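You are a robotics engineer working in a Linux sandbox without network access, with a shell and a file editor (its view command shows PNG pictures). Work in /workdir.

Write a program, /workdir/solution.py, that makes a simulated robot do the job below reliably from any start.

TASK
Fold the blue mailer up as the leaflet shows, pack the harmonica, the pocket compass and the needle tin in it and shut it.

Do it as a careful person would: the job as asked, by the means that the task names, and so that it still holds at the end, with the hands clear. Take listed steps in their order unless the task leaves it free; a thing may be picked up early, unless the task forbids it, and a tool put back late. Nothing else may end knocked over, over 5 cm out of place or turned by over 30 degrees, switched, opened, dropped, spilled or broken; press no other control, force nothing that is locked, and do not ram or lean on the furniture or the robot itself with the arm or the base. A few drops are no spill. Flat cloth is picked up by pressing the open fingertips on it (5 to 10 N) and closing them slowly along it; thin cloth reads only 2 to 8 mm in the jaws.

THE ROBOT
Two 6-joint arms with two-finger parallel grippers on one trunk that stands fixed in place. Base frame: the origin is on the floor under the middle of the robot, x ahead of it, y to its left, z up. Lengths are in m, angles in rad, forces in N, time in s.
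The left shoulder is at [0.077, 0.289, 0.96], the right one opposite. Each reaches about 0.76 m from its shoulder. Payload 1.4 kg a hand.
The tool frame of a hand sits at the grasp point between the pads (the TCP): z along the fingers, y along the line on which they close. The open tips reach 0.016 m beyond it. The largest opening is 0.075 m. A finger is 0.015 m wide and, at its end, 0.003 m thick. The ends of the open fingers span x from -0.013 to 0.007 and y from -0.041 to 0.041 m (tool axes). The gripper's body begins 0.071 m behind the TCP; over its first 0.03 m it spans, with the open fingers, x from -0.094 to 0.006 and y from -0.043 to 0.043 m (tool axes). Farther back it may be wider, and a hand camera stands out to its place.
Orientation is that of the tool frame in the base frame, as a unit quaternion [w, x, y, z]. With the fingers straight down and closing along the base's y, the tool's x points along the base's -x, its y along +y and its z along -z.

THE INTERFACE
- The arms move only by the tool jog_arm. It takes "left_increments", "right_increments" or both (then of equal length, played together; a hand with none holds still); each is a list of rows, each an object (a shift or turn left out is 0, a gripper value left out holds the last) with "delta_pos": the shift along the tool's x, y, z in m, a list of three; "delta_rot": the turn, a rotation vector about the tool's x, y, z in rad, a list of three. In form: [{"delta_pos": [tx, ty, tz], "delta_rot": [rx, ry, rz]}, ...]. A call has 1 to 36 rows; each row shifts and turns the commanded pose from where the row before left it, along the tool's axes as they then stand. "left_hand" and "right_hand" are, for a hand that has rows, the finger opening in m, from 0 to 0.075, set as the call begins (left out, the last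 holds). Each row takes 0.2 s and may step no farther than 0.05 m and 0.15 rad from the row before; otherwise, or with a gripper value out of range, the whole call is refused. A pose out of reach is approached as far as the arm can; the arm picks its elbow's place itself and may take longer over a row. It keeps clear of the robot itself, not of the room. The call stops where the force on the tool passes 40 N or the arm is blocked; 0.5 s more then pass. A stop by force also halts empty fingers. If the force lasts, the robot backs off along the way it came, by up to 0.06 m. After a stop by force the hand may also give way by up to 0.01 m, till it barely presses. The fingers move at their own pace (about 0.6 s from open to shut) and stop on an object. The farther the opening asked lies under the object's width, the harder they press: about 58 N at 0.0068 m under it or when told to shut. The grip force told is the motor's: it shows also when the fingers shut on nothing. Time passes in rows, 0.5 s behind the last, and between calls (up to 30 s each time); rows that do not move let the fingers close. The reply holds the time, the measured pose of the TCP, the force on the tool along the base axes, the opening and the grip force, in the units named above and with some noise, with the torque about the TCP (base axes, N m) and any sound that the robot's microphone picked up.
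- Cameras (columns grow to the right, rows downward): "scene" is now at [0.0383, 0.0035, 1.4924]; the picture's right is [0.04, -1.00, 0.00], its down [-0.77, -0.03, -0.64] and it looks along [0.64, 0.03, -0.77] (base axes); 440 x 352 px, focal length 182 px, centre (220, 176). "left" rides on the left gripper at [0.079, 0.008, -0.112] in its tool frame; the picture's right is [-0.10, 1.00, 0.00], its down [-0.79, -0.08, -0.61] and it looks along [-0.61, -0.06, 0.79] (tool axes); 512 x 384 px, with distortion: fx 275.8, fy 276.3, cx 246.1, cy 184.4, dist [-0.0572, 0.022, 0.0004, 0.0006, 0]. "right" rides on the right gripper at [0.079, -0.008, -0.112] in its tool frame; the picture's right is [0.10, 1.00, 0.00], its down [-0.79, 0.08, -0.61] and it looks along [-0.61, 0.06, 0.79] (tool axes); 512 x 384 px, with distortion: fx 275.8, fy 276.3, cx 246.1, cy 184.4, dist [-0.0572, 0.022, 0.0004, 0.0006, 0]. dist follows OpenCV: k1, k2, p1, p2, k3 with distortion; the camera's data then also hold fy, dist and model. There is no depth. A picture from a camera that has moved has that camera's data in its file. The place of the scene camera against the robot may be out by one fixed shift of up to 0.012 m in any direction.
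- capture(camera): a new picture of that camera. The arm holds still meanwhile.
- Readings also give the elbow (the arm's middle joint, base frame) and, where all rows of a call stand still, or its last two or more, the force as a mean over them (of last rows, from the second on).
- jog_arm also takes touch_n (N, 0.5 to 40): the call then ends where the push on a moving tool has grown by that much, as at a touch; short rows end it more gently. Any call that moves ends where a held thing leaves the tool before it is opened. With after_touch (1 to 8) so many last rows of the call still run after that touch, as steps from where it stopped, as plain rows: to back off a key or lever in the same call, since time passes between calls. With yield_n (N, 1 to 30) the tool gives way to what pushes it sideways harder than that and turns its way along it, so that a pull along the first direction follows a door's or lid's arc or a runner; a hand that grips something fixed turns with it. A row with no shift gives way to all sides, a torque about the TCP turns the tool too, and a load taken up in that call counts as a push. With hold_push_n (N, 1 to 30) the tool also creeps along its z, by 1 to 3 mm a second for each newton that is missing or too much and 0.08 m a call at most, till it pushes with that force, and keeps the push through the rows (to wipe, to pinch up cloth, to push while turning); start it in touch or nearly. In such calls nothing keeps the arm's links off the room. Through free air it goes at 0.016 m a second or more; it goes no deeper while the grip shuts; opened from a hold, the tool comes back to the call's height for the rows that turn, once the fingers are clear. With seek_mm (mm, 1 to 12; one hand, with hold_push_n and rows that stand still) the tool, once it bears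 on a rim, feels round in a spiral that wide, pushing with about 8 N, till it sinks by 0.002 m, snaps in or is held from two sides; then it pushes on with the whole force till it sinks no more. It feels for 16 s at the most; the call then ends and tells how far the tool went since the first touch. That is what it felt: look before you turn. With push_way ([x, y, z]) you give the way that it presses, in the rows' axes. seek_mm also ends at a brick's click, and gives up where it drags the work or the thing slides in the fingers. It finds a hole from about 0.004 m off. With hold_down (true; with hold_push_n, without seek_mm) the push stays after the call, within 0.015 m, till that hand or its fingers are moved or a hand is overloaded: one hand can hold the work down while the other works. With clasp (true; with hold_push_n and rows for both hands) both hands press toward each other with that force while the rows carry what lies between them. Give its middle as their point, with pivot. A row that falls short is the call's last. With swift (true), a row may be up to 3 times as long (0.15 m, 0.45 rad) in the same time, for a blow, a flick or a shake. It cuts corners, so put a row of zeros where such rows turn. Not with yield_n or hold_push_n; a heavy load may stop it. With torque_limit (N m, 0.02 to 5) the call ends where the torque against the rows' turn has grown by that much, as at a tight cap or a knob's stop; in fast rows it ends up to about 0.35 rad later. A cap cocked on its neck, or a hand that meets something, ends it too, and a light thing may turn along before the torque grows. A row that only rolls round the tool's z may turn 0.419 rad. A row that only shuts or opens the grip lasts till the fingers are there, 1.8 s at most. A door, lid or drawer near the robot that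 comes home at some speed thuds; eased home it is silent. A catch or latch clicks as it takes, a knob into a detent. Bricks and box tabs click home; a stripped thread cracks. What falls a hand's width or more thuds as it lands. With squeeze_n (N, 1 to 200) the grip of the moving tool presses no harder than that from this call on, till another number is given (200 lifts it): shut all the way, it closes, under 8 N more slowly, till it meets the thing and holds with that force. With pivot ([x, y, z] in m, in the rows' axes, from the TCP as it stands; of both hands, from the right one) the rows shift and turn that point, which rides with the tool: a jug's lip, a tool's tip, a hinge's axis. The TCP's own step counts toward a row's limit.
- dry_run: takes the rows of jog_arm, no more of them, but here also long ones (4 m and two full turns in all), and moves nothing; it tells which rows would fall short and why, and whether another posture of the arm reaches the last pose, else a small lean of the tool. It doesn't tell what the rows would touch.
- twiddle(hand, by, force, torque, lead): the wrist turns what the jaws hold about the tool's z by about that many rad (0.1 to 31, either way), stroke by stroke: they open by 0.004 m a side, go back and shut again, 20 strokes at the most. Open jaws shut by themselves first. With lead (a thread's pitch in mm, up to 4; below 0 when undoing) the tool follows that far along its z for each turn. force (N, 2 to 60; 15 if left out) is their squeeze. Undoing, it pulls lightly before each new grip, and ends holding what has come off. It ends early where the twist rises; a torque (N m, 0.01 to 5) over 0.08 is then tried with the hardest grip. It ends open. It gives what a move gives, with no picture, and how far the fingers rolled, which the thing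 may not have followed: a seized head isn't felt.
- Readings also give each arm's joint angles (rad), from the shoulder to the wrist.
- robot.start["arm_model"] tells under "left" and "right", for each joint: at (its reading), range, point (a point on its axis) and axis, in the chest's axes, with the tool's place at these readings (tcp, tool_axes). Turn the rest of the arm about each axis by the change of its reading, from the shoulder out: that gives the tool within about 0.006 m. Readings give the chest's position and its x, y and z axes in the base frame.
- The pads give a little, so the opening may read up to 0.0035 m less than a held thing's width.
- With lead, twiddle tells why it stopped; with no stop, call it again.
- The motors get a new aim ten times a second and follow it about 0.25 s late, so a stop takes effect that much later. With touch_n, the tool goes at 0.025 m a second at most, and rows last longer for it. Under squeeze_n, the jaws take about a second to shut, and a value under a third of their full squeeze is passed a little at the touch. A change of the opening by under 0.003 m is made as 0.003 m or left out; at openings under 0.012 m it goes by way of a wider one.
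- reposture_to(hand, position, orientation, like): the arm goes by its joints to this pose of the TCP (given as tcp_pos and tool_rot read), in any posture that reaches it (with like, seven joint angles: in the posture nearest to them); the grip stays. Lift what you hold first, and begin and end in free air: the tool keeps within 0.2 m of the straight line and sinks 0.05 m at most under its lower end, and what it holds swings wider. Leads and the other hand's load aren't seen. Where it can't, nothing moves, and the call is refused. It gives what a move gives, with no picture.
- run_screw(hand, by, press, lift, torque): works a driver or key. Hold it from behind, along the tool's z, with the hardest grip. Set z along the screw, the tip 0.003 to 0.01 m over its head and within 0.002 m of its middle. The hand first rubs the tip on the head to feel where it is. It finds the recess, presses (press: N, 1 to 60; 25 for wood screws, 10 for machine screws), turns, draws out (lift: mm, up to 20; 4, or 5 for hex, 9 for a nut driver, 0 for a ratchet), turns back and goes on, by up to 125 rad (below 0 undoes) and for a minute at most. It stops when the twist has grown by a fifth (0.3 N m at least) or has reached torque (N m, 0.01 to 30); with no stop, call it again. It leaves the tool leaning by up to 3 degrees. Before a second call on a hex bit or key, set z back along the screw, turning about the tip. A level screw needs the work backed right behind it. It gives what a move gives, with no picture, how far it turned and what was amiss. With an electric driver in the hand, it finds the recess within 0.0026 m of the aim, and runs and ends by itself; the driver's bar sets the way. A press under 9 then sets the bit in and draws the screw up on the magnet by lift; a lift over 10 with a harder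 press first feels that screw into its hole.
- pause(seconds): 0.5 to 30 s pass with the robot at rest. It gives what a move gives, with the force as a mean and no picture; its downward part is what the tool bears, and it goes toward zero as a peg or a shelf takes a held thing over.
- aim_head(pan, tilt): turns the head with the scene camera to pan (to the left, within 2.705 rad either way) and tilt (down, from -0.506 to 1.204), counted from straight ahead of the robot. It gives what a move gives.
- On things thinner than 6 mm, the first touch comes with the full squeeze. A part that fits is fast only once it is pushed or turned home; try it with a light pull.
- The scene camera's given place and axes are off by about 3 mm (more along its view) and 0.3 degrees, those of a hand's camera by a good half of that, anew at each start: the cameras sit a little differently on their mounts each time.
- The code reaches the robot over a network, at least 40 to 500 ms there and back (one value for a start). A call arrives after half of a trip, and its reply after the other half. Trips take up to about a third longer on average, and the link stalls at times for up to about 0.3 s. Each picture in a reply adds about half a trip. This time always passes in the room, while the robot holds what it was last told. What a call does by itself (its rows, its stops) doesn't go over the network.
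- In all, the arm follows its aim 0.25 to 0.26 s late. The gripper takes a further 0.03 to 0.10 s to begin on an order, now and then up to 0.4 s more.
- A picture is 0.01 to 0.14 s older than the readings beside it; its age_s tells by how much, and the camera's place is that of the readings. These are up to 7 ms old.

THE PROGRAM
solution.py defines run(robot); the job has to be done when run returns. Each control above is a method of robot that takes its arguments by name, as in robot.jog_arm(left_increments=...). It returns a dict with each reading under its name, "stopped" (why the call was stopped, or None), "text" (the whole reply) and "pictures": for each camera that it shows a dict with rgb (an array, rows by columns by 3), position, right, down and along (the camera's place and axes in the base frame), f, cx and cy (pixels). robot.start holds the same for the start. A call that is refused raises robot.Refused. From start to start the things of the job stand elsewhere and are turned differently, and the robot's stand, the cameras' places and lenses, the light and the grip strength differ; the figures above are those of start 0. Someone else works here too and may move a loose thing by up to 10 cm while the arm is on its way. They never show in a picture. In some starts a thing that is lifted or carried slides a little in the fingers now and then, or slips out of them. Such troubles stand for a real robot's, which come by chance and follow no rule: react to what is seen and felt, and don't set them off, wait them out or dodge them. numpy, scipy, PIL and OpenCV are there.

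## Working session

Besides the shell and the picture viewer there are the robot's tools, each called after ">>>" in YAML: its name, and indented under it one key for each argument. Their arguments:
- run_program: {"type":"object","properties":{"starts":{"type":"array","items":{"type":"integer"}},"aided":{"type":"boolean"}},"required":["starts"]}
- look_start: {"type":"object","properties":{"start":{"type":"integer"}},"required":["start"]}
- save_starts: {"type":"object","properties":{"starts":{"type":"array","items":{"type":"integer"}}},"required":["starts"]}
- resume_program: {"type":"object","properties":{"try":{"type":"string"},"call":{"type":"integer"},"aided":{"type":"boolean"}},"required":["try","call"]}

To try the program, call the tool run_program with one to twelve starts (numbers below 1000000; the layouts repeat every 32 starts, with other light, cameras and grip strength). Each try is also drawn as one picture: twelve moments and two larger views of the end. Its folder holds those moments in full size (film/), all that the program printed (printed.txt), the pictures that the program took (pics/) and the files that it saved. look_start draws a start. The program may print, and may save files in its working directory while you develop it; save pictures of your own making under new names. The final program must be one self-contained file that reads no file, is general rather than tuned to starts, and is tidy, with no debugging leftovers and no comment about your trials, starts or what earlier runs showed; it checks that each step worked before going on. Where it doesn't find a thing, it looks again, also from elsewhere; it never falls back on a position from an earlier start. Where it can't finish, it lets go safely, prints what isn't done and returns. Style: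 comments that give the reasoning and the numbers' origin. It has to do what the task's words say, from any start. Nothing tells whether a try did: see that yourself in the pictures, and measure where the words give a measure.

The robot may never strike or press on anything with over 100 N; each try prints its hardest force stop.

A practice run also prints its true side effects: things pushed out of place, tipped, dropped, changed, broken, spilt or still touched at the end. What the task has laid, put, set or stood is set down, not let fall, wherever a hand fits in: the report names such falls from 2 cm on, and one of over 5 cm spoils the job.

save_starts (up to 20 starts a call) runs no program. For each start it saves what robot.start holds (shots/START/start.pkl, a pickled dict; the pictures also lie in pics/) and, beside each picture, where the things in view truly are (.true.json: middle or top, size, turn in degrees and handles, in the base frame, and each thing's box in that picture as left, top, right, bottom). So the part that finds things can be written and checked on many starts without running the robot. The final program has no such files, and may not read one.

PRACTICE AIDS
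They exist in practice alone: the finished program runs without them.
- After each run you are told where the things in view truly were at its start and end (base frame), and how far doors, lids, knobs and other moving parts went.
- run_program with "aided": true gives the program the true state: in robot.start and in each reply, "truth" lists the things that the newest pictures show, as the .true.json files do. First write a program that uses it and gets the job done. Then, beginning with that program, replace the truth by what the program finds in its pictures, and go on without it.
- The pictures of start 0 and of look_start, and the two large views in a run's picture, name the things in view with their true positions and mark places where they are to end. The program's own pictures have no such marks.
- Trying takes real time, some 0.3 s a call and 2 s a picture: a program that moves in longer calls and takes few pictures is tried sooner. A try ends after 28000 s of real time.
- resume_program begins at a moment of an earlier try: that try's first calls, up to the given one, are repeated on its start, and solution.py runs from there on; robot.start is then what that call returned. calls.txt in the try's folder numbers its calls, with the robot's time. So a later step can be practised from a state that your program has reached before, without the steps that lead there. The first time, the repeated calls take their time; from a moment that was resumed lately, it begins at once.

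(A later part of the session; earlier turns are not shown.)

```bash
cd /workdir; cat dev/f_room.py dev/m_work.py
```

```text
def tints_of(view, mailer):
    """Log ratios red/green and green/blue, less the wood's, and log brightness; NaN on the robot and the mailer."""
    red, green, blue = np.moveaxis(np.log(cv2.GaussianBlur(view.rgb.astype(np.float32), (0, 0), 0.7) + 8), 2, 0)
    tints = np.dstack([red - green, green - blue, green])
    tints[cv2.dilate(view.hidden | view.shadow(mailer), np.ones((5, 5), np.uint8)) > 0] = np.nan
    wood = tints[tints[..., 0] + tints[..., 1] > 0.3]
    return tints - (np.median(wood, 0) if len(wood) else np.zeros(3, np.float32))


def mosaic(views, layers, middle, half, step, height):
    """One layer for each view, laid onto a level plane; their median drops what only one of them shows."""
    tops = np.sort([view.from_above(layer, middle, half, step, height, np.nan, steep=True) for view, layer in zip(views, layers)], 0)
    count = np.isfinite(tops).sum(0)[None]
    return (np.take_along_axis(tops, np.maximum(count - 1, 0) // 2, 0) + np.take_along_axis(tops, count // 2 % len(tops), 0))[0] / 2


def disc(radius):
    return cv2.getStructuringElement(cv2.MORPH_ELLIPSE, (2 * radius + 1,) * 2)


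class Thing:
    """One of the things to pack (mm). It is known by a patch of colour: the harmonica's steel lid, the compass's dial,
    the whole red tin. tint mixes the two log ratios to about 1 on that patch and 0 on wood; patch is its length,
    width, corner radius and depth, and level the height of its middle."""

    def __init__(self, name, length, width, tint, patch, level):
        self.name, self.length, self.width = name, length * MM, width * MM
        self.tint, self.patch, self.level = np.float32([*tint, 0]), patch, level * MM
        self.round = length == width
        self.pos, self.yaw = None, 0.0   # on the table; of a round thing, yaw is where its loop points

    def search(self, views, tints, middle, half, step, yaws, allowed=None, floor=TABLE):
        """Score, place and turn of the best match: each sixth of the patch has the tint, and none of the rim around."""
        size = int((self.patch[0] / 2 + 16) * MM / step) + 1
        half = np.round(np.array(half) / step) * step
        top = mosaic(views, [t @ self.tint for t in tints], middle, half + size * step, step, floor + self.level)
        top = np.clip(np.nan_to_num(top), -0.3, 1.5).astype(np.float32)
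        grid = np.moveaxis(np.mgrid[-size:size + 1, -size:size + 1], 0, 2) * step / MM
        # One slanting view draws the patch out by its depth.
        slant = (middle - views[0].pos[:2]) / (views[0].pos[2] - floor) * (len(views) == 1) * self.patch[3] / 2
        corner, radius, best = np.array(self.patch[:2]) / 2, self.patch[2], (-np.inf,)
        for yaw in [self.yaw] if self.round else yaws:
            local = np.array([grid + s * slant for s in (0, -1, -0.5, 0.5, 1)]) @ rot_z(yaw)[:2, :2]
            beyond = np.abs(local) - corner + radius
            outside = (np.linalg.norm(np.maximum(beyond, 0), axis=3) + np.minimum(beyond.max(3), 0)).min(0) - radius
            within = np.clip(0.5 - outside * MM / step, 0, 1)
            sixth = np.round(np.arctan2(local[0, ..., 1] / corner[1], local[0, ..., 0] / corner[0]) / (60 * DEG)) % 6
            face, rim = ([cv2.filter2D(top, -1, part / part.sum())[size:-size, size:-size]
                          for part in (area * (sixth == k) for k in range(6))] for area in (within, (1 - within) * (outside < 8)))
            score = (np.min(face, 0) - np.max(rim, 0) + np.mean(face, 0) - np.mean(rim, 0)) / 2
            places = middle - half + np.moveaxis(np.indices(score.shape), 0, 2) * step
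            if allowed:
                score = score * allowed(places)
            if score.max() > best[0]:
                best = score.max(), places[np.unravel_index(score.argmax(), score.shape)], yaw
        return best

    def cloud(self):
        spots = np.mgrid[-1:1:9j, -1:1:5j].reshape(2, -1).T
        spots = spots[np.linalg.norm(spots, axis=1) <= 1.1] if self.round else spots
        return np.c_[self.pos + spots * (self.length / 2, self.width / 2) @ rot_z(self.yaw)[:2, :2].T, np.full(len(spots), TABLE + 0.014)]

    def find_loop(self, view, tints):
        """The brass loop is the yellowest spot just outside the case; it sits half way up."""
        turns = np.arange(-180, 180, 5)
        ring = np.array([[(*self.pos, TABLE + 0.009) + rot_z(a) @ (r * MM, 0, 0) for r in (26, 27.5, 29)] for a in turns])
        pixels = view.project(ring)
        yellow = map_coordinates(np.nan_to_num(tints[..., 1] - tints[..., 0]), [pixels[..., 1], pixels[..., 0]], order=1).mean(1)
        self.yaw = turns[(yellow - np.minimum(np.roll(yellow, 4), np.roll(yellow, -4)).clip(0) * 2).argmax()]

    def balls(self, pos=None, yaw=None):
        """Its footprint as a row of discs (x, y, radius)."""
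        pos, yaw = (self.pos, self.yaw) if pos is None else (pos, yaw)
        reach = (self.length - self.width) / 2
        spine = np.linspace(-reach, reach, 5)[:, None] * rot_z(yaw)[:2, 0]
        return np.c_[pos + spine, np.full(5, self.width / 2 + 0.005)]


def things_to_pack():
    return [Thing('harmonica', 100, 27, (-5, 0), (88, 25, 2, 0), 17), Thing('pocket compass', 48, 48, (-5, 0), (42, 42, 21, 0), 15),
            Thing('needle tin', 48, 36, (3, -3), (48, 36, 3, 16), 8)]


class Table:
    """The bare wood around the mailer, as a grid of cells."""
    MIDDLE, HALF, CELL = np.array([0.5, 0.0]), np.array([0.39, 0.75]), 0.005

    def __init__(self, views, tints, mailer):
        # Whatever stands on the table has sharp edges in colour or brightness; the grain and the glare have none.
        layers = [np.where(cv2.dilate(np.isnan(t[..., 0]).astype(np.uint8), disc(2)), np.float32('nan'),
                           cv2.morphologyEx(np.nan_to_num(t), cv2.MORPH_GRADIENT, disc(2)) @ np.float32([2, 0, 1])) for t in tints]
        sharp = mosaic(views, layers, self.MIDDLE, self.HALF, self.CELL, TABLE)
        self.places = self.MIDDLE - self.HALF + np.moveaxis(np.indices(sharp.shape), 0, 2) * self.CELL
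        self.plain, self.seed = sharp < 0.4, self.cell(mailer.point((20, 0, 0)))
        # The front edge is the first row, from the mailer toward the robot, that is mostly twice as sharp as the grain.
        rows = np.ma.median(np.ma.masked_invalid(sharp[:, 50:250]), 1).filled(1)
        row = np.nonzero(rows[:self.seed[0]] > 2 * rows[self.seed[0]:self.seed[0] + 20].min())[0].max(initial=0)
        self.edge = self.places[row, 0, 0]
        self.plain |= self.distance(mailer.cloud()) < 0.02
        self.plain[:row + 1] = False
        self.flood(0.02)

    def cell(self, points):
        cells = np.round((np.asarray(points)[..., :2] - self.places[0, 0]) / self.CELL).astype(int)
        return tuple(np.moveaxis(np.clip(cells, 0, np.array(self.places.shape[:2]) - 1), -1, 0))

    def distance(self, points):
        mask = np.ones(self.places.shape[:2], np.uint8)
        mask[self.cell(points)] = 0
        return cv2.distanceTransform(mask, cv2.DIST_L2, 5) * self.CELL

    def flood(self, radius):
        """Bare is what a disc can reach from the mailer, specks aside."""
        size = round(radius / self.CELL)
        _, parts, stats, _ = cv2.connectedComponentsWithStats((~self.plain).astype(np.uint8))
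        plain = (self.plain | (stats[:, cv2.CC_STAT_AREA] < 30)[parts]).astype(np.uint8)
        _, parts = cv2.connectedComponents(cv2.erode(plain, disc(size)))
        self.bare = cv2.dilate((parts == parts[self.seed]).astype(np.uint8), disc(size + size // 4)) & plain > 0
        self.off_bare = self.distance(self.places[self.bare])
        beyond = ~self.bare & (self.places[..., 0] > self.edge + 0.03)
        self.off_clutter = self.distance(self.places[beyond])
        # For the hands: the radio kit on the right is 0.1 m high, the leaflet and the wall are taller.
        foot = self.places[beyond & (self.off_bare < 0.06)][::3]
        self.cloud = np.vstack([np.c_[foot, np.full(len(foot), TABLE + z)][(foot[:, 1] > -0.38) | (z < 0.11)]
                                for z in np.arange(0.01, 0.3, 0.03)])

    def take_out(self, things):
        for thing in things:
            self.plain |= (self.distance(thing.balls()) < thing.width / 2 + 0.03) & (self.places[..., 0] > self.edge)
        self.seed = self.cell((self.edge + 0.15, self.places[self.seed][1]))
        self.flood(0.06)

    def near_bare(self, points):
        return self.off_bare[self.cell(points)] < 0.045

    def room(self, points):
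        """How far points are from the wall, the leaflet and the kit."""
        return self.off_clutter[self.cell(points)]


TIP = (0, 0, 14)   # between the fingers' ends (mm, tool axes)
FLEX = 0.2 * MM    # how far the fingertips give per newton without the joints' readings showing it


class Finger:
    """A point of a hand (mm, tool axes) that pushes card along stations: (point, orientation, push, ways of yielding).
    It keeps the further push that was needed along each of these ways, up to the most given for it."""

    def __init__(self, arm, tip, most):
        self.arm, self.tip, self.most = arm, tip, np.array(most, float)
        self.extra = np.zeros(len(most))

    def way(self, stations=()):
        way = Way(self.arm, self.tip)
        for point, rot, push, ways in stations:
            push = six(push) + self.extra @ [six(w) for w in ways]
            way.to(point + FLEX * push[:3], rot, push=push)
        return way

    def make_up(self, ways):
        self.extra = np.clip(self.extra + 0.8 * self.arm.lacking(*ways), -self.most, self.most)


class Worker:
    """The robot at the table: what it knows of the scene, how it looks, and how it gets about."""

    def __init__(self, robot):
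        self.robot = robot
        self.body = Body(robot)
        self.left, self.right = self.arms = self.body.arms
        self.eyes = {arm: Camera(robot.start, arm.hand, arm) for arm in self.arms}
        self.eyes[None] = Camera(robot.start, 'scene')
        self.box = self.table = None
        self.things = things_to_pack()
        self.fast = set()   # creases that the folded sides hold

    # ---- getting about

    def obstacles(self, but=None, lowest=0.0):
        clouds = [np.zeros((1, 3))] + [thing.cloud() for thing in self.things if thing.pos is not None and thing is not but]
        clouds += [self.table.cloud] if self.table else []
        clouds = np.vstack(clouds + ([self.box.cloud()] if self.box else []))
        return cKDTree(clouds[(clouds[:, 2] > TABLE + lowest) | (clouds[:, 2] == 0)])

    @staticmethod
    def gaps(tree, balls):
        return tree.query(balls[..., :3], distance_upper_bound=0.09)[0] - balls[..., 3]

    def travel(self, arm, pos, rot, tip=(0, 0, 0), opening=None):
        """Take a hand through free air to a pose. Where the direct way passes close by something, try detours
        that back out from the start and come in to the goal from above, from the side or from the robot."""
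        tree, other, way = self.obstacles(), self.body.other(arm).balls(), Way(arm, tip)
        goal = arm.posture(pos, rot, way.tip)
        widest = max(arm.gap, opening or 0)

        def judge(postures):
            balls = np.array([arm.balls(q, widest) for q in [way.q] + arm.between([way.q, *postures])])
            gaps = np.minimum(self.gaps(tree, balls), balls[..., 2] - balls[..., 3] - TABLE + 0.008)
            gaps = np.minimum(gaps.min(1), [room_between(b, other) - 0.008 for b in balls])
            # 30 mm are wanted, as the hand trails its aim; near the ends, only as much as can be won there.
            rows = np.arange(len(gaps))
            wanted = np.minimum(0.03, np.minimum(gaps[0] + 0.008 * rows, gaps[-1] + 0.008 * rows[::-1]))
            return (wanted - gaps).max() + 1e-4 * len(gaps), (gaps - np.minimum(0.004, wanted - 0.004)).min(), postures

        def detour(q):
            at, axes = arm.pose(q)
            shift = unit(random.random(4) ** 2 @ [-axes[:, 2], UP, (0, arm.side, 0), (-1, 0, 0)]) * random.uniform(0.03, 0.15)
            return arm.chain.solve(at + shift, axes, q, 0.05, rounds=6)[0]

        best, random = judge([goal]), np.random.default_rng(0)
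        for attempt in range(80):
            if best[0] < 0.007 + 2e-4 * attempt:
                break
            vias = [detour(q) for q in (way.q, goal) if random.random() < 0.8]
            best = min(best, judge(vias + [goal]), key=lambda judged: judged[0])
        if best[0] > 0.022: print('   travel', arm.hand, attempt, best[:2], caller())
        if best[1] < 0:
            raise Trouble('the %s hand finds no free way' % arm.hand)
        self.body.follow(way.through(best[2]), openings=None if opening is None else {arm: opening})

    def aside(self, *arms):
        """Out of the head's view of the table's middle, with the hand's camera turned to it."""
        for arm in arms:
            pos = np.array([0.30, 0.33 * arm.side, 0.97])
            if np.linalg.norm(arm.pose(arm.q_aim)[0] - pos) > 0.005:
                self.travel(arm, pos, rot_z(-20 * arm.side) @ DOWN)

    def steer(self, tracks, chunk=2, astray=np.inf):
        """Take fingers along their stations together, making up for their lag after every few."""
        for first in range(0, len(next(iter(tracks.values()))), chunk):
            self.body.follow(*(finger.way(stations[first:first + chunk]) for finger, stations in tracks.items()))
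            WATCH(self, tracks, first)
            for finger, stations in tracks.items():
                if np.linalg.norm(finger.arm.lag()[:3]) > astray:
                    return False
                finger.make_up(stations[first:first + chunk][-1][3])
        return True

    def ease(self, arm):
        """Stop pushing, where the hand now is."""
        self.body.follow(Way(arm, arm.tip / MM).by(-arm.lag()[:3], push=np.zeros(6), rows=2))

    def let_go(self, arm, opening=0.03, back=0.06):
        self.ease(arm)
        self.body.rest(arm, rows=2, opening=opening, squeeze_n=200)
        way = Way(arm)
        self.body.follow(way.by(-back * way.rot[:, 2], speed=0.015))

    def hand(self, arm, lean=0.0, pitch=0.0):
        """A hand's orientation, square to the mailer: its wrist leans to its own side and pitches toward the robot."""
        return rot_z((self.box.yaw + 45) % 90 - 45) @ rot_x(-lean * arm.side) @ rot_y(-pitch) @ DOWN

    @staticmethod
    def bearing(arm, point):
        """Direction (degrees) and distance of a point from the arm's foot."""
        away = point[:2] - arm.chain.point[0, :2]
        return np.arctan2(away[1], away[0]) / DEG, np.linalg.norm(away)

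    def outreach(self, arm, point):
        """Fingers down with the camera toward the arm's foot, pitched as far as the reach needs."""
        yaw, distance = self.bearing(arm, point)
        return rot_z(yaw) @ rot_y(-np.interp(distance, (0.40, 0.63, 0.72), (5, 42, 60))) @ DOWN

    # ---- looking

    def look(self, arm=None):
        camera = self.eyes[arm]
        return View(camera, self.robot.capture(camera=camera.name)['pictures'][camera.name], self.arms)

    def look_from(self, arm, pos, rot):
        self.travel(arm, np.array(pos), rot, opening=0.075)
        self.body.settle(arm, within=3 * MM, rounds=1)
        return self.look(arm)

    def look_over(self, arm):
        """Three views from high up that together show this hand's half of the table."""
        return [self.look_from(arm, (x, y * arm.side, z), rot_z(yaw * arm.side) @ rot_y(-pitch) @ DOWN)
                for x, y, z, yaw, pitch in ((0.27, 0.30, 1.0, 12, -8), (0.42, 0.22, 1.0, -10, 12), (0.38, 0.32, 0.98, 18, 3))]

    def survey(self):
        """Find the flat blank, and use its known outline to calibrate the arms and the cameras."""
        self.aside(*self.arms)
        self.robot.aim_head(pan=0.0, tilt=1.05)
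        views, high = [self.look()], []
        box, share = search_flat(views[0], (0.43, 0.0), 0.3, np.arange(-180, 180, 4))
        if share < 0.6:
            raise Trouble('no flat blue blank in sight')
        self.box = box = refine(box, views, doubts_of(0.02, 5), box, (8, 6, 4), slack=0)
        middle = box.point((45, 0, 0))
        for arm in self.arms:
            for x, y, z, yaw, pitch, lean in [(0.32, 0.14, 0.93, -35, 0, 0), (0.26, 0.05, 0.88, -15, 10, 0), (0.30, 0.0, 0.90, 0, 20, 25),
                                              (0.42, 0.16, 0.90, -80, 10, 0), (0.46, 0.14, 0.90, -100, 0, -15), (0.40, 0.14, 0.84, -90, 45, 0),
                                              (0.36, 0.20, 0.84, -60, 25, 0), (0.36, 0.0, 0.84, 0, 10, 45), (0.30, -0.05, 0.95, 20, 10, 30)]:
                rot = rot_x(-lean * arm.side) @ rot_z(yaw * arm.side) @ rot_y(-pitch) @ DOWN
                pos = np.array([x + (middle[0] - 0.47) / 2, y * arm.side + middle[1] / 2, z])
                if arm.reaches(pos, rot):
                    views.append(self.look_from(arm, pos, rot))
                    align(views[-1], box)
            high += self.look_over(arm)
            self.aside(arm)
        box = calibrate(box, views)
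        for view in high:
            view.place()
            mark_edges(view, box, 6)
        self.box = calibrate(box, views + high)
        misses = np.concatenate([view.miss for view in views[1:]])
        print('   calibration: median miss %.2f px, %d marks' % (np.median(np.abs(misses)), len(misses)))
        if np.median(np.abs(misses)) > 0.8:
            raise Trouble('the pictures of the blank do not agree')
        for arm in self.arms:
            tie_fingertips([view for view in views if view.camera.arm is arm])
        for view in views + high:
            view.place()
        return views[1:] + high

    def measure(self, *arms, loose=(), shift=5 * MM):
        """Fit the mailer anew to pictures by these hands (None: the head). Loose creases may be far from where
        they are expected; if much wood is seen where the mailer should be, search farther."""
        views, prior = [self.look(arm) for arm in arms], self.box
        creases = {name: 24 if name in loose else 0.7 if name in self.fast or abs(fold) < 4 else 5 for name, fold in prior.folds.items()}
        doubts = doubts_of(shift, shift / (2.5 * MM), creases)
        self.box = refine(scan(prior, views, doubts), views, doubts, prior)
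        wood, covered = sum(view.misfit(self.box) for view in views)
        MEASURED(self, views, prior, doubts, wood / max(covered, 1))
        if wood > 0.1 * covered and shift < 0.05:
            self.box = prior
            self.measure(*dict.fromkeys((*arms, None)), loose=loose, shift=0.05)
```

```bash
cd /workdir; cat dev/n_pack.py dev/x_util.py dev/log.py off.py lib.py
```

```text
GRASP = (-1, 0, 10)    # the point of the pads that holds a thing (mm, tool axes) ...
GRASP_HEIGHT = 0.010   # ... this far above its underside, which leaves the fingertips 4 mm over the table


class Packer(Worker):
    """Finds, picks up and sets down the three things."""

    def find_things(self, things, views, tints):
        for thing in things:
            others = [other.pos for other in self.things if other.pos is not None and other is not thing]

            def allowed(places):
                return self.table.near_bare(places) & np.all([np.linalg.norm(places - p, axis=2) > 0.025 for p in others], 0)

            score, pos, yaw = thing.search(views, tints, np.array([0.5, 0.0]), (0.33, 0.69), 3 * MM, np.arange(-90, 90, 10), allowed)
            print('   found', thing.name, '%.2f' % score, pos * 1e3, yaw)
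            thing.pos, thing.yaw = (pos, yaw) if score > 0.3 else (None, 0.0)

    def search_table(self, things):
        """Look the whole table over again for things that are not where they were."""
        self.aside(*self.arms)
        views = []
        for arm in self.arms:
            views += self.look_over(arm)
            self.aside(arm)
        self.find_things(things, views, [tints_of(view, self.box) for view in views])

    def spot(self, arm, thing):
        """Look for the thing within 12 cm of where it was, then place it to a millimetre."""
        views = [self.look(arm)]
        tints = [tints_of(views[0], self.box)]
        _, pos, yaw = thing.search(views, tints, thing.pos, 0.12, 3 * MM, np.arange(-90, 90, 7.5), self.table.near_bare)
        score, pos, yaw = thing.search(views, tints, pos, 0.006, MM, yaw + np.arange(-9, 10, 1.5))
        SPOTTED(self, thing, views[0], score, pos, yaw)
        if score < 0.35:
            return False
        thing.pos, thing.yaw = pos, yaw
        if thing.round:
            thing.find_loop(views[0], tints[0])
        return True

    def fits(self, arm, pos, rot, opening, tree):
        """Whether the open hand can come down on a place, and lift off from it."""
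        at = np.r_[pos, TABLE + GRASP_HEIGHT]
        postures = [arm.reaches(p, rot, GRASP) for p in (at, at + 0.04 * UP, at - 0.085 * rot[:, 2])]
        return all(postures) and self.gaps(tree, np.array([arm.balls(q[0], opening) for q in postures])).min() > 0.004

    @staticmethod
    def opening_for(thing):
        return min(0.075, thing.width + 0.024)

    def grips(self, thing, tilts):
        """The ways to take a thing, best first: hand, the hand's turn on the table, and its pitch and lean."""
        tree, found = self.obstacles(thing, lowest=0.008), []
        for arm in self.arms:
            bearing, distance = self.bearing(arm, thing.pos)
            for yaw in bearing + np.arange(-90, 91, 15) if thing.round else thing.yaw + np.array([0, 180]):
                cost = abs(wrap(yaw - bearing)) / 90 + 6 * distance
                if thing.round:   # keep the loop from under the fingers, and at best toward the robot
                    loop = abs(wrap(thing.yaw - yaw))
                    cost += 3 * (abs(loop - 90) < 35) + 0.5 * (loop < 35)
                found += [(cost + 0.4 * rank, arm, yaw, tilt) for rank, tilt in enumerate(tilts)]
        for _, arm, yaw, (pitch, lean) in sorted(found, key=lambda grip: grip[0]):
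            tilt = rot_x(lean) @ rot_y(-pitch) @ DOWN
            if self.fits(arm, thing.pos, rot_z(yaw) @ tilt, self.opening_for(thing), tree):
                yield arm, yaw, tilt

    def pick(self, thing, tilts):
        """Take a thing and lift it by 3 cm. Returns the hand, its turn and its tilt, or None where no such grip fits."""
        body, hovering = self.body, None
        for _ in range(8):
            if thing.pos is None:
                self.search_table([thing])
                hovering = None
                continue
            grip = next(self.grips(thing, tilts), None)
            if grip is None:
                return None
            arm, yaw, tilt = grip
            rot, at = rot_z(yaw) @ tilt, np.r_[thing.pos, TABLE + GRASP_HEIGHT]
            hover = at - 0.085 * rot[:, 2]
            if hovering is not arm or np.linalg.norm(arm.pose(arm.q_aim, arm.tip)[0] - hover) > 0.02:
                self.aside(body.other(arm))
                self.travel(arm, hover, rot, GRASP, self.opening_for(thing))
                body.settle(arm, within=2 * MM, rounds=2)
                hovering = arm
                if not self.spot(arm, thing):
                    thing.pos = None
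                continue
            hovering = None
            body.follow(Way(arm, GRASP).to(hover, rot).to(at - 0.025 * rot[:, 2], speed=0.015))
            body.settle(arm, within=1.5 * MM)
            body.follow(Way(arm, GRASP).to(at, speed=0.006))
            body.settle(arm, within=1.5 * MM, rounds=2)
            if arm.lag()[2] > -0.006:   # else a finger has come down on the thing
                body.rest(arm, rows=5, opening=0, squeeze_n=25)
                body.follow(Way(arm, GRASP).by(0.03 * UP * self.holds(arm, thing), speed=0.008))
            print('   pick', thing.name, arm.hand, 'gap %.1f' % (arm.gap * 1e3))
            if self.holds(arm, thing):
                arm.load = np.c_[(thing.cloud()[::2] - 0.005 * UP - at) @ rot + np.array(GRASP) * MM, np.full(len(thing.cloud()[::2]), 0.008)]
                thing.pos, thing.yaw = None, thing.yaw - yaw
                return grip
            self.let_go(arm, self.opening_for(thing))
        raise Trouble('the %s could not be picked up' % thing.name)

    @staticmethod
    def holds(arm, thing):
        return -0.004 < arm.gap - thing.width < 0.007

    def offset(self, arm, thing):
        """How far ahead of the pads' middle the held thing sits, as seen over bare wood."""
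        self.body.settle(arm, within=3 * MM, rounds=1)
        view, (pos, rot) = self.look(arm), arm.pose(tip=np.array(GRASP) * MM)
        ahead = cross(rot[:, 1], UP)
        yaw = np.arctan2(ahead[1], ahead[0]) / DEG
        score, seen, _ = thing.search([view], [tints_of(view, Mailer(-9, 0, 0))], pos[:2], 0.02, MM, [yaw], floor=pos[2] - GRASP_HEIGHT)
        print('   in hand %.2f' % score, (seen - pos[:2]) @ rot_z(yaw)[:2, :2] * 1e3)
        return (seen - pos[:2]) @ unit(ahead[:2]) if score > 0.35 else 0.0

    def set_down(self, arm, thing, at, rot, opening):
        """Lower the held thing the last bit and open the fingers; False where it has left them before."""
        body = self.body
        body.follow(Way(arm, GRASP).to(at + 0.008 * UP, rot, speed=0.008))
        body.settle(arm, within=1.5 * MM, rounds=2)
        body.follow(Way(arm, GRASP).to(at, speed=0.004))
        held, arm.load = self.holds(arm, thing), Arm.load
        body.rest(arm, rows=3, opening=opening, squeeze_n=200)
        return held

    def park(self, thing, keep_out):
        """Move a thing to the nearest place that keeps off these points and where the hand can take it again."""
        tilts = [(22, 0), (10, 0), (0, 0), (32, 0), (10, 10), (10, -10), (42, 0), (10, 20), (10, -20)]
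        grip = self.pick(thing, tilts)
        if grip is None:
            return self.rake(thing)
        arm, _, tilt = grip
        here, table = arm.pose()[0][:2], self.table
        taken = table.distance(np.vstack([keep_out] + [other.cloud() for other in self.things if other.pos is not None]))
        places, tree, load, arm.load = table.places[::2, ::2].reshape(-1, 2), self.obstacles(lowest=0.008), arm.load, Arm.load
        reach = np.linalg.norm(places - arm.chain.point[0, :2], axis=1)
        places = places[(reach < 0.53) & (reach > 0.25) & (table.room(places) > 0.06) & (taken[table.cell(places)] > thing.width / 2 + 0.015)]
        for pos in places[np.argsort(np.linalg.norm(places - here, axis=1) - 2 * np.minimum(taken[table.cell(places)], 0.06))]:
            yaw = self.bearing(arm, pos)[0]
            discs = thing.balls(pos, yaw)
            if ((taken[table.cell(discs)] > discs[:, 2] + 0.012) & (discs[:, 0] - discs[:, 2] > table.edge + 0.015)).all() and \
                    all(self.fits(arm, pos, rot_z(yaw) @ t, self.opening_for(thing), tree) for t in (tilt, rot_y(-22) @ DOWN)):
                break
        else:
            pos, yaw = here, grip[1]
        print('   park', thing.name, here * 1e3, pos * 1e3)
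        arm.load, rot, at = load, rot_z(yaw) @ tilt, np.r_[pos, TABLE + GRASP_HEIGHT]
        self.travel(arm, at + 0.03 * UP, rot, GRASP)
        held = self.set_down(arm, thing, at, rot, self.opening_for(thing))
        self.body.follow(Way(arm, GRASP).by(-0.085 * rot[:, 2], speed=0.015))
        thing.pos, thing.yaw = pos, thing.yaw + yaw
        if not (held and self.spot(arm, thing)):
            self.search_table([thing])

    def rake(self, thing):
        raise Trouble('the %s is out of reach' % thing.name)

    def in_box(self, arm, thing, u, v, spin):
        """Whether something that isn't blue lies at this place in the mailer."""
        view = self.look(arm)
        spots = np.mgrid[-0.7:0.7:9j, -0.7:0.7:5j].reshape(2, -1).T * (thing.length, thing.width) / MM / 2
        pixels = view.project(self.box.point(np.c_[spots @ rot_z(spin)[:2, :2].T + (u, v), np.full(len(spots), 19)]))
        blue, hidden = (map_coordinates(image, pixels.T[::-1], order=0) for image in (view.blueness, view.hidden))
        print('   in box', thing.name, (blue[hidden == 0] < 0.1).mean(), (hidden == 0).sum())
        return (blue[hidden == 0] < 0.1).sum() > 0.4 * (hidden == 0).sum()

    def pack(self, thing, u, v, pitch, lean=0.0):
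        """Lay a thing at (u, v) on the mailer's floor: lengthwise from front to back, or with a lean across the back."""
        body = self.body
        for _ in range(5):
            grip = self.pick(thing, [(pitch, 0), (pitch - 7, 0), (pitch + 7, 0)])
            if grip is None:
                self.park(thing, self.box.cloud())
                continue
            arm, _, tilt = grip
            ahead = self.offset(arm, thing)
            spin = -90 * arm.side if lean else 0
            box = self.box
            rot = rot_z(box.yaw) @ rot_y(-lean) @ rot_z(spin) @ tilt
            at = box.point((u, v, CARD + 11 + lean / 6)) - ahead * box.way(rot_z(spin)[:, 0])
            self.travel(arm, at + box.way((-0.025, 0, 0.11)), rot, GRASP)
            body.follow(Way(arm, GRASP).to(at + 0.066 * UP, speed=0.012))
            body.settle(arm, within=1.5 * MM)
            self.set_down(arm, thing, at, rot, thing.width + 0.009)
            body.follow(Way(arm, GRASP).by(box.way((-0.003, 0, 0.03)), speed=0.008).by(box.way((-0.022, 0, 0.08)), speed=0.012))
            self.travel(arm, box.point((-45, v, 135)), self.hand(arm, 0, -5), opening=0.075)
            if self.in_box(arm, thing, u, v, spin):
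                return
        raise Trouble('the %s is not in the mailer' % thing.name)

np.set_printoptions(precision=1,suppress=True,linewidth=200)
def C(a): return np.cos(a*DEG)
def S(a): return np.sin(a*DEG)
def show(arm,tag='',M=None):
    p,R=arm.pose(tip=arm.tip);Q=M.frame()[0].T if M else np.eye(3);lag=arm.lag()
    print(tag,arm.hand[0],'at',M.local(p) if M else p*1000,'lag',Q@lag[:3]*1000,Q@lag[3:]/DEG,'push',Q@arm.push[:3],'F',Q@arm.force,'gap %.1f'%(arm.gap*1000))
def short(k): return ''.join(w[0] for w in k.split())
def tfolds(): return {t['name'][12:]:t['now'] for t in ROBOT.truth.values() if 'now' in t and t['name'].startswith('blue mailer ')}
def ang(*names):
    T={short(k):v for k,v in tfolds().items()}
    m=ROBOT.truth.get('blue mailer')
    return ' '.join('%s=%s'%(n,T.get(n)) for n in (names or T))+(' | %s %s %s'%(m['centre'],m['yaw'],m['tilt']) if m else '')
def tmailer(M):
    m=ROBOT.truth['blue mailer']
    y=(m['yaw']+90-M.yaw+90)%180-90+M.yaw
    return Mailer(m['centre'][0],m['centre'][1],y,{**M.folds,**tfolds()})
def overlay(view,M,name=None,k=2):
    im=cv2.resize(view.rgb[:,:,::-1].copy(),None,fx=k,fy=k,interpolation=cv2.INTER_CUBIC)
    for n,p in PANELS.items():
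        e=np.roll(p.outline,-1,axis=0)
        rim=np.concatenate([np.linspace(a,b,6,endpoint=False) for a,b in zip(p.outline,e)])
        px=view.project(M.point(rim+UP*CARD/2,n))
        cv2.polylines(im,[np.round((np.clip(px,-3e3,3e3)+.5)*k*8-4).astype(np.int32)],True,(0,255,255),1,cv2.LINE_AA,3)
    if view.marks is not None:
        for p in view.marks[2]: cv2.circle(im,tuple(np.round((p+.5)*k*8-4).astype(int).tolist()),10,(0,0,255),-1,cv2.LINE_AA,3)
    if view.camera.arm: im=im[::-1,::-1].copy()
    if name: cv2.imwrite(name,im)
    return im
def stat(J,*n):
    T=tmailer(J.box);M=J.box
    print('   est %.1f %.1f %.1f'%(M.x*1e3,M.y*1e3,M.yaw),' '.join('%s=%.1f'%(short(k),v) for k,v in M.folds.items() if abs(v)>3),'\n   tru %.0f %.0f %.0f'%(T.x*1e3,T.y*1e3,T.yaw),' '.join('%s=%.1f'%(short(k),v) for k,v in T.folds.items() if abs(v)>1))
def brief(arm,tag,M,*names):
    p,R=arm.pose(tip=arm.tip);Q=M.frame()[0].T
    print(tag,M.local(p),'F',Q@arm.force,' '.join('%s'%tfolds().get(n) for n in CREASES if short(n) in names))
def cheat(J,*arms):
    for a in arms: J.look(a)
    J.box=J.box.folded(tfolds())

def watcher(J,arm,names,every=2,cam=None):
    n=[0]
    def w(i):
        n[0]+=1
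        if n[0]%every: return
        J.look(cam or arm);Q=J.box.frame()[0].T;p,_=arm.pose(tip=arm.tip)
        print(i,ang(*names).split('|')[0],'at',J.box.local(p).round().astype(int),'push',Q@arm.push[:3],'lag',(Q@arm.lag()[:3]*1e3).round().astype(int))
    return w
def between(box,names,*keys,step=5):
    out=[]
    for a,b in zip(keys,keys[1:]):
        a,b=np.array(a,float),np.array(b,float);n=max(1,int(np.ceil(np.abs(b-a).max()/step)))
        out+=[box.folded(dict(zip(names,a+(b-a)*s))) for s in np.arange(1,n+1)/n]
    return out

import pickle as _pickle, base64 as _b64, zlib as _zlib, traceback as _tb
class Logged:
    """dev only: counts calls"""
    def __init__(s, robot, n=0):
        s.r = robot; s.start = robot.start; s.Refused = robot.Refused; s.n = n; s.last = robot.start; s.truth = {}
    def __getattr__(s, n):
        if n.startswith('__'): raise AttributeError(n)
        f = getattr(s.r, n)
        def g(**k):
            s.n += 1
            r = f(**k); s.last = r
            for t in r.get('truth', []): s.truth[t['name']] = t
            if 'left_ft_force' in r:
                import sys
                f_ = sys._getframe(1); who = []
                while f_ and len(who) < 12:
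                    if f_.f_code.co_name not in ('send', 'follow', 'run', '<genexpr>'): who.append('%s:%d' % (f_.f_code.co_name, f_.f_lineno))
                    if f_.f_code.co_name in ('main', 'work'): break
                    f_ = f_.f_back
                with open('log.txt', 'a') as o:
                    o.write('%d %.1f %s%s L%s %.1f R%s %.1f %s\n' % (s.n, r['t'], 'l' * ('left_increments' in k), 'r' * ('right_increments' in k), np.round(r['left_ft_force']).astype(int), r['left_finger_gap'] * 1e3,
                            np.round(r['right_ft_force']).astype(int), r['right_finger_gap'] * 1e3, '<'.join(who[:3])))
            return r
        return g
def _dump(o):
    if isinstance(o, (Arm, Body, Camera, Mailer, Chain, Job)) or type(o).__name__ in ('Thing',):
        return o
class _P(_pickle.Pickler):
    def persistent_id(s, o):
        if isinstance(o, Logged): return 'robot'
        if isinstance(o, type) and globals().get(o.__name__) is o and o.__module__ == __name__: return 'cls:' + o.__name__
class _U(_pickle.Unpickler):
    def persistent_load(s, k):
        return s.robot if k == 'robot' else globals()[k[4:]]
def checkpoint(job, name):
    import io
    job.body.reply = None
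    f = io.BytesIO(); _P(f).dump(job)
    n = job.body.robot.n
    open('state_%s.txt' % name, 'w').write('%d %s' % (n, _b64.b64encode(_zlib.compress(f.getvalue())).decode()))
    print('== checkpoint', name, 'call', n, 't', job.body.robot.last.get('t'))
def keep(name,obj):
    import io
    f=io.BytesIO();_P(f).dump(obj);open(name+'.pk','wb').write(f.getvalue())
def load(path):
    import io
    u=_U(io.BytesIO(open(path,'rb').read()));u.robot=None;return u.load()
def _gs(s):
    d={k:v for k,v in s.__dict__.items() if k not in('blueness','cardness','tints')};d['rgb']=cv2.imencode('.png',s.rgb)[1];d['hidden']=cv2.imencode('.png',s.hidden)[1];return d
def _ss(s,d):
    s.__dict__.update(d);s.rgb=cv2.imdecode(d['rgb'],1)
    if 'hidden' in d: s.hidden=cv2.imdecode(d['hidden'],0)
View.__getstate__=_gs;View.__setstate__=_ss
def run(robot):
    import io
    if RESUME:
        n, blob = RESUME.split()
        robot = Logged(robot, int(n))
        u = _U(io.BytesIO(_zlib.decompress(_b64.b64decode(blob)))); u.robot = robot
        job = u.load()
    else:
        robot = Logged(robot); job = Job(robot)
    global ROBOT; ROBOT = robot
    try: main(job)
    except Trouble: print(_tb.format_exc()[-900:])
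exec(open('/workdir/lib.py').read())
import pickle
START=pickle.load(open('/workdir/shots/24/start.pkl','rb'))
class FR: start=START
J=Job(FR());L,R=J.arms
def marg(arm,pos,rot,tip=(0,0,14)):
    q,miss=arm.chain.posture(pos-rot@np.array(tip)*MM,rot)
    if miss>2*MM: return -miss/MM,q
    return np.minimum(q-arm.chain.low,arm.chain.high-q).min()/DEG,q
import glob
_src=''.join(open(f).read() for f in sorted(glob.glob('/workdir/dev/[a-w]_*.py')))+open('/workdir/dev/x_util.py').read()+open('/workdir/dev/log.py').read()
exec(compile(_src,'lib','exec'))
```

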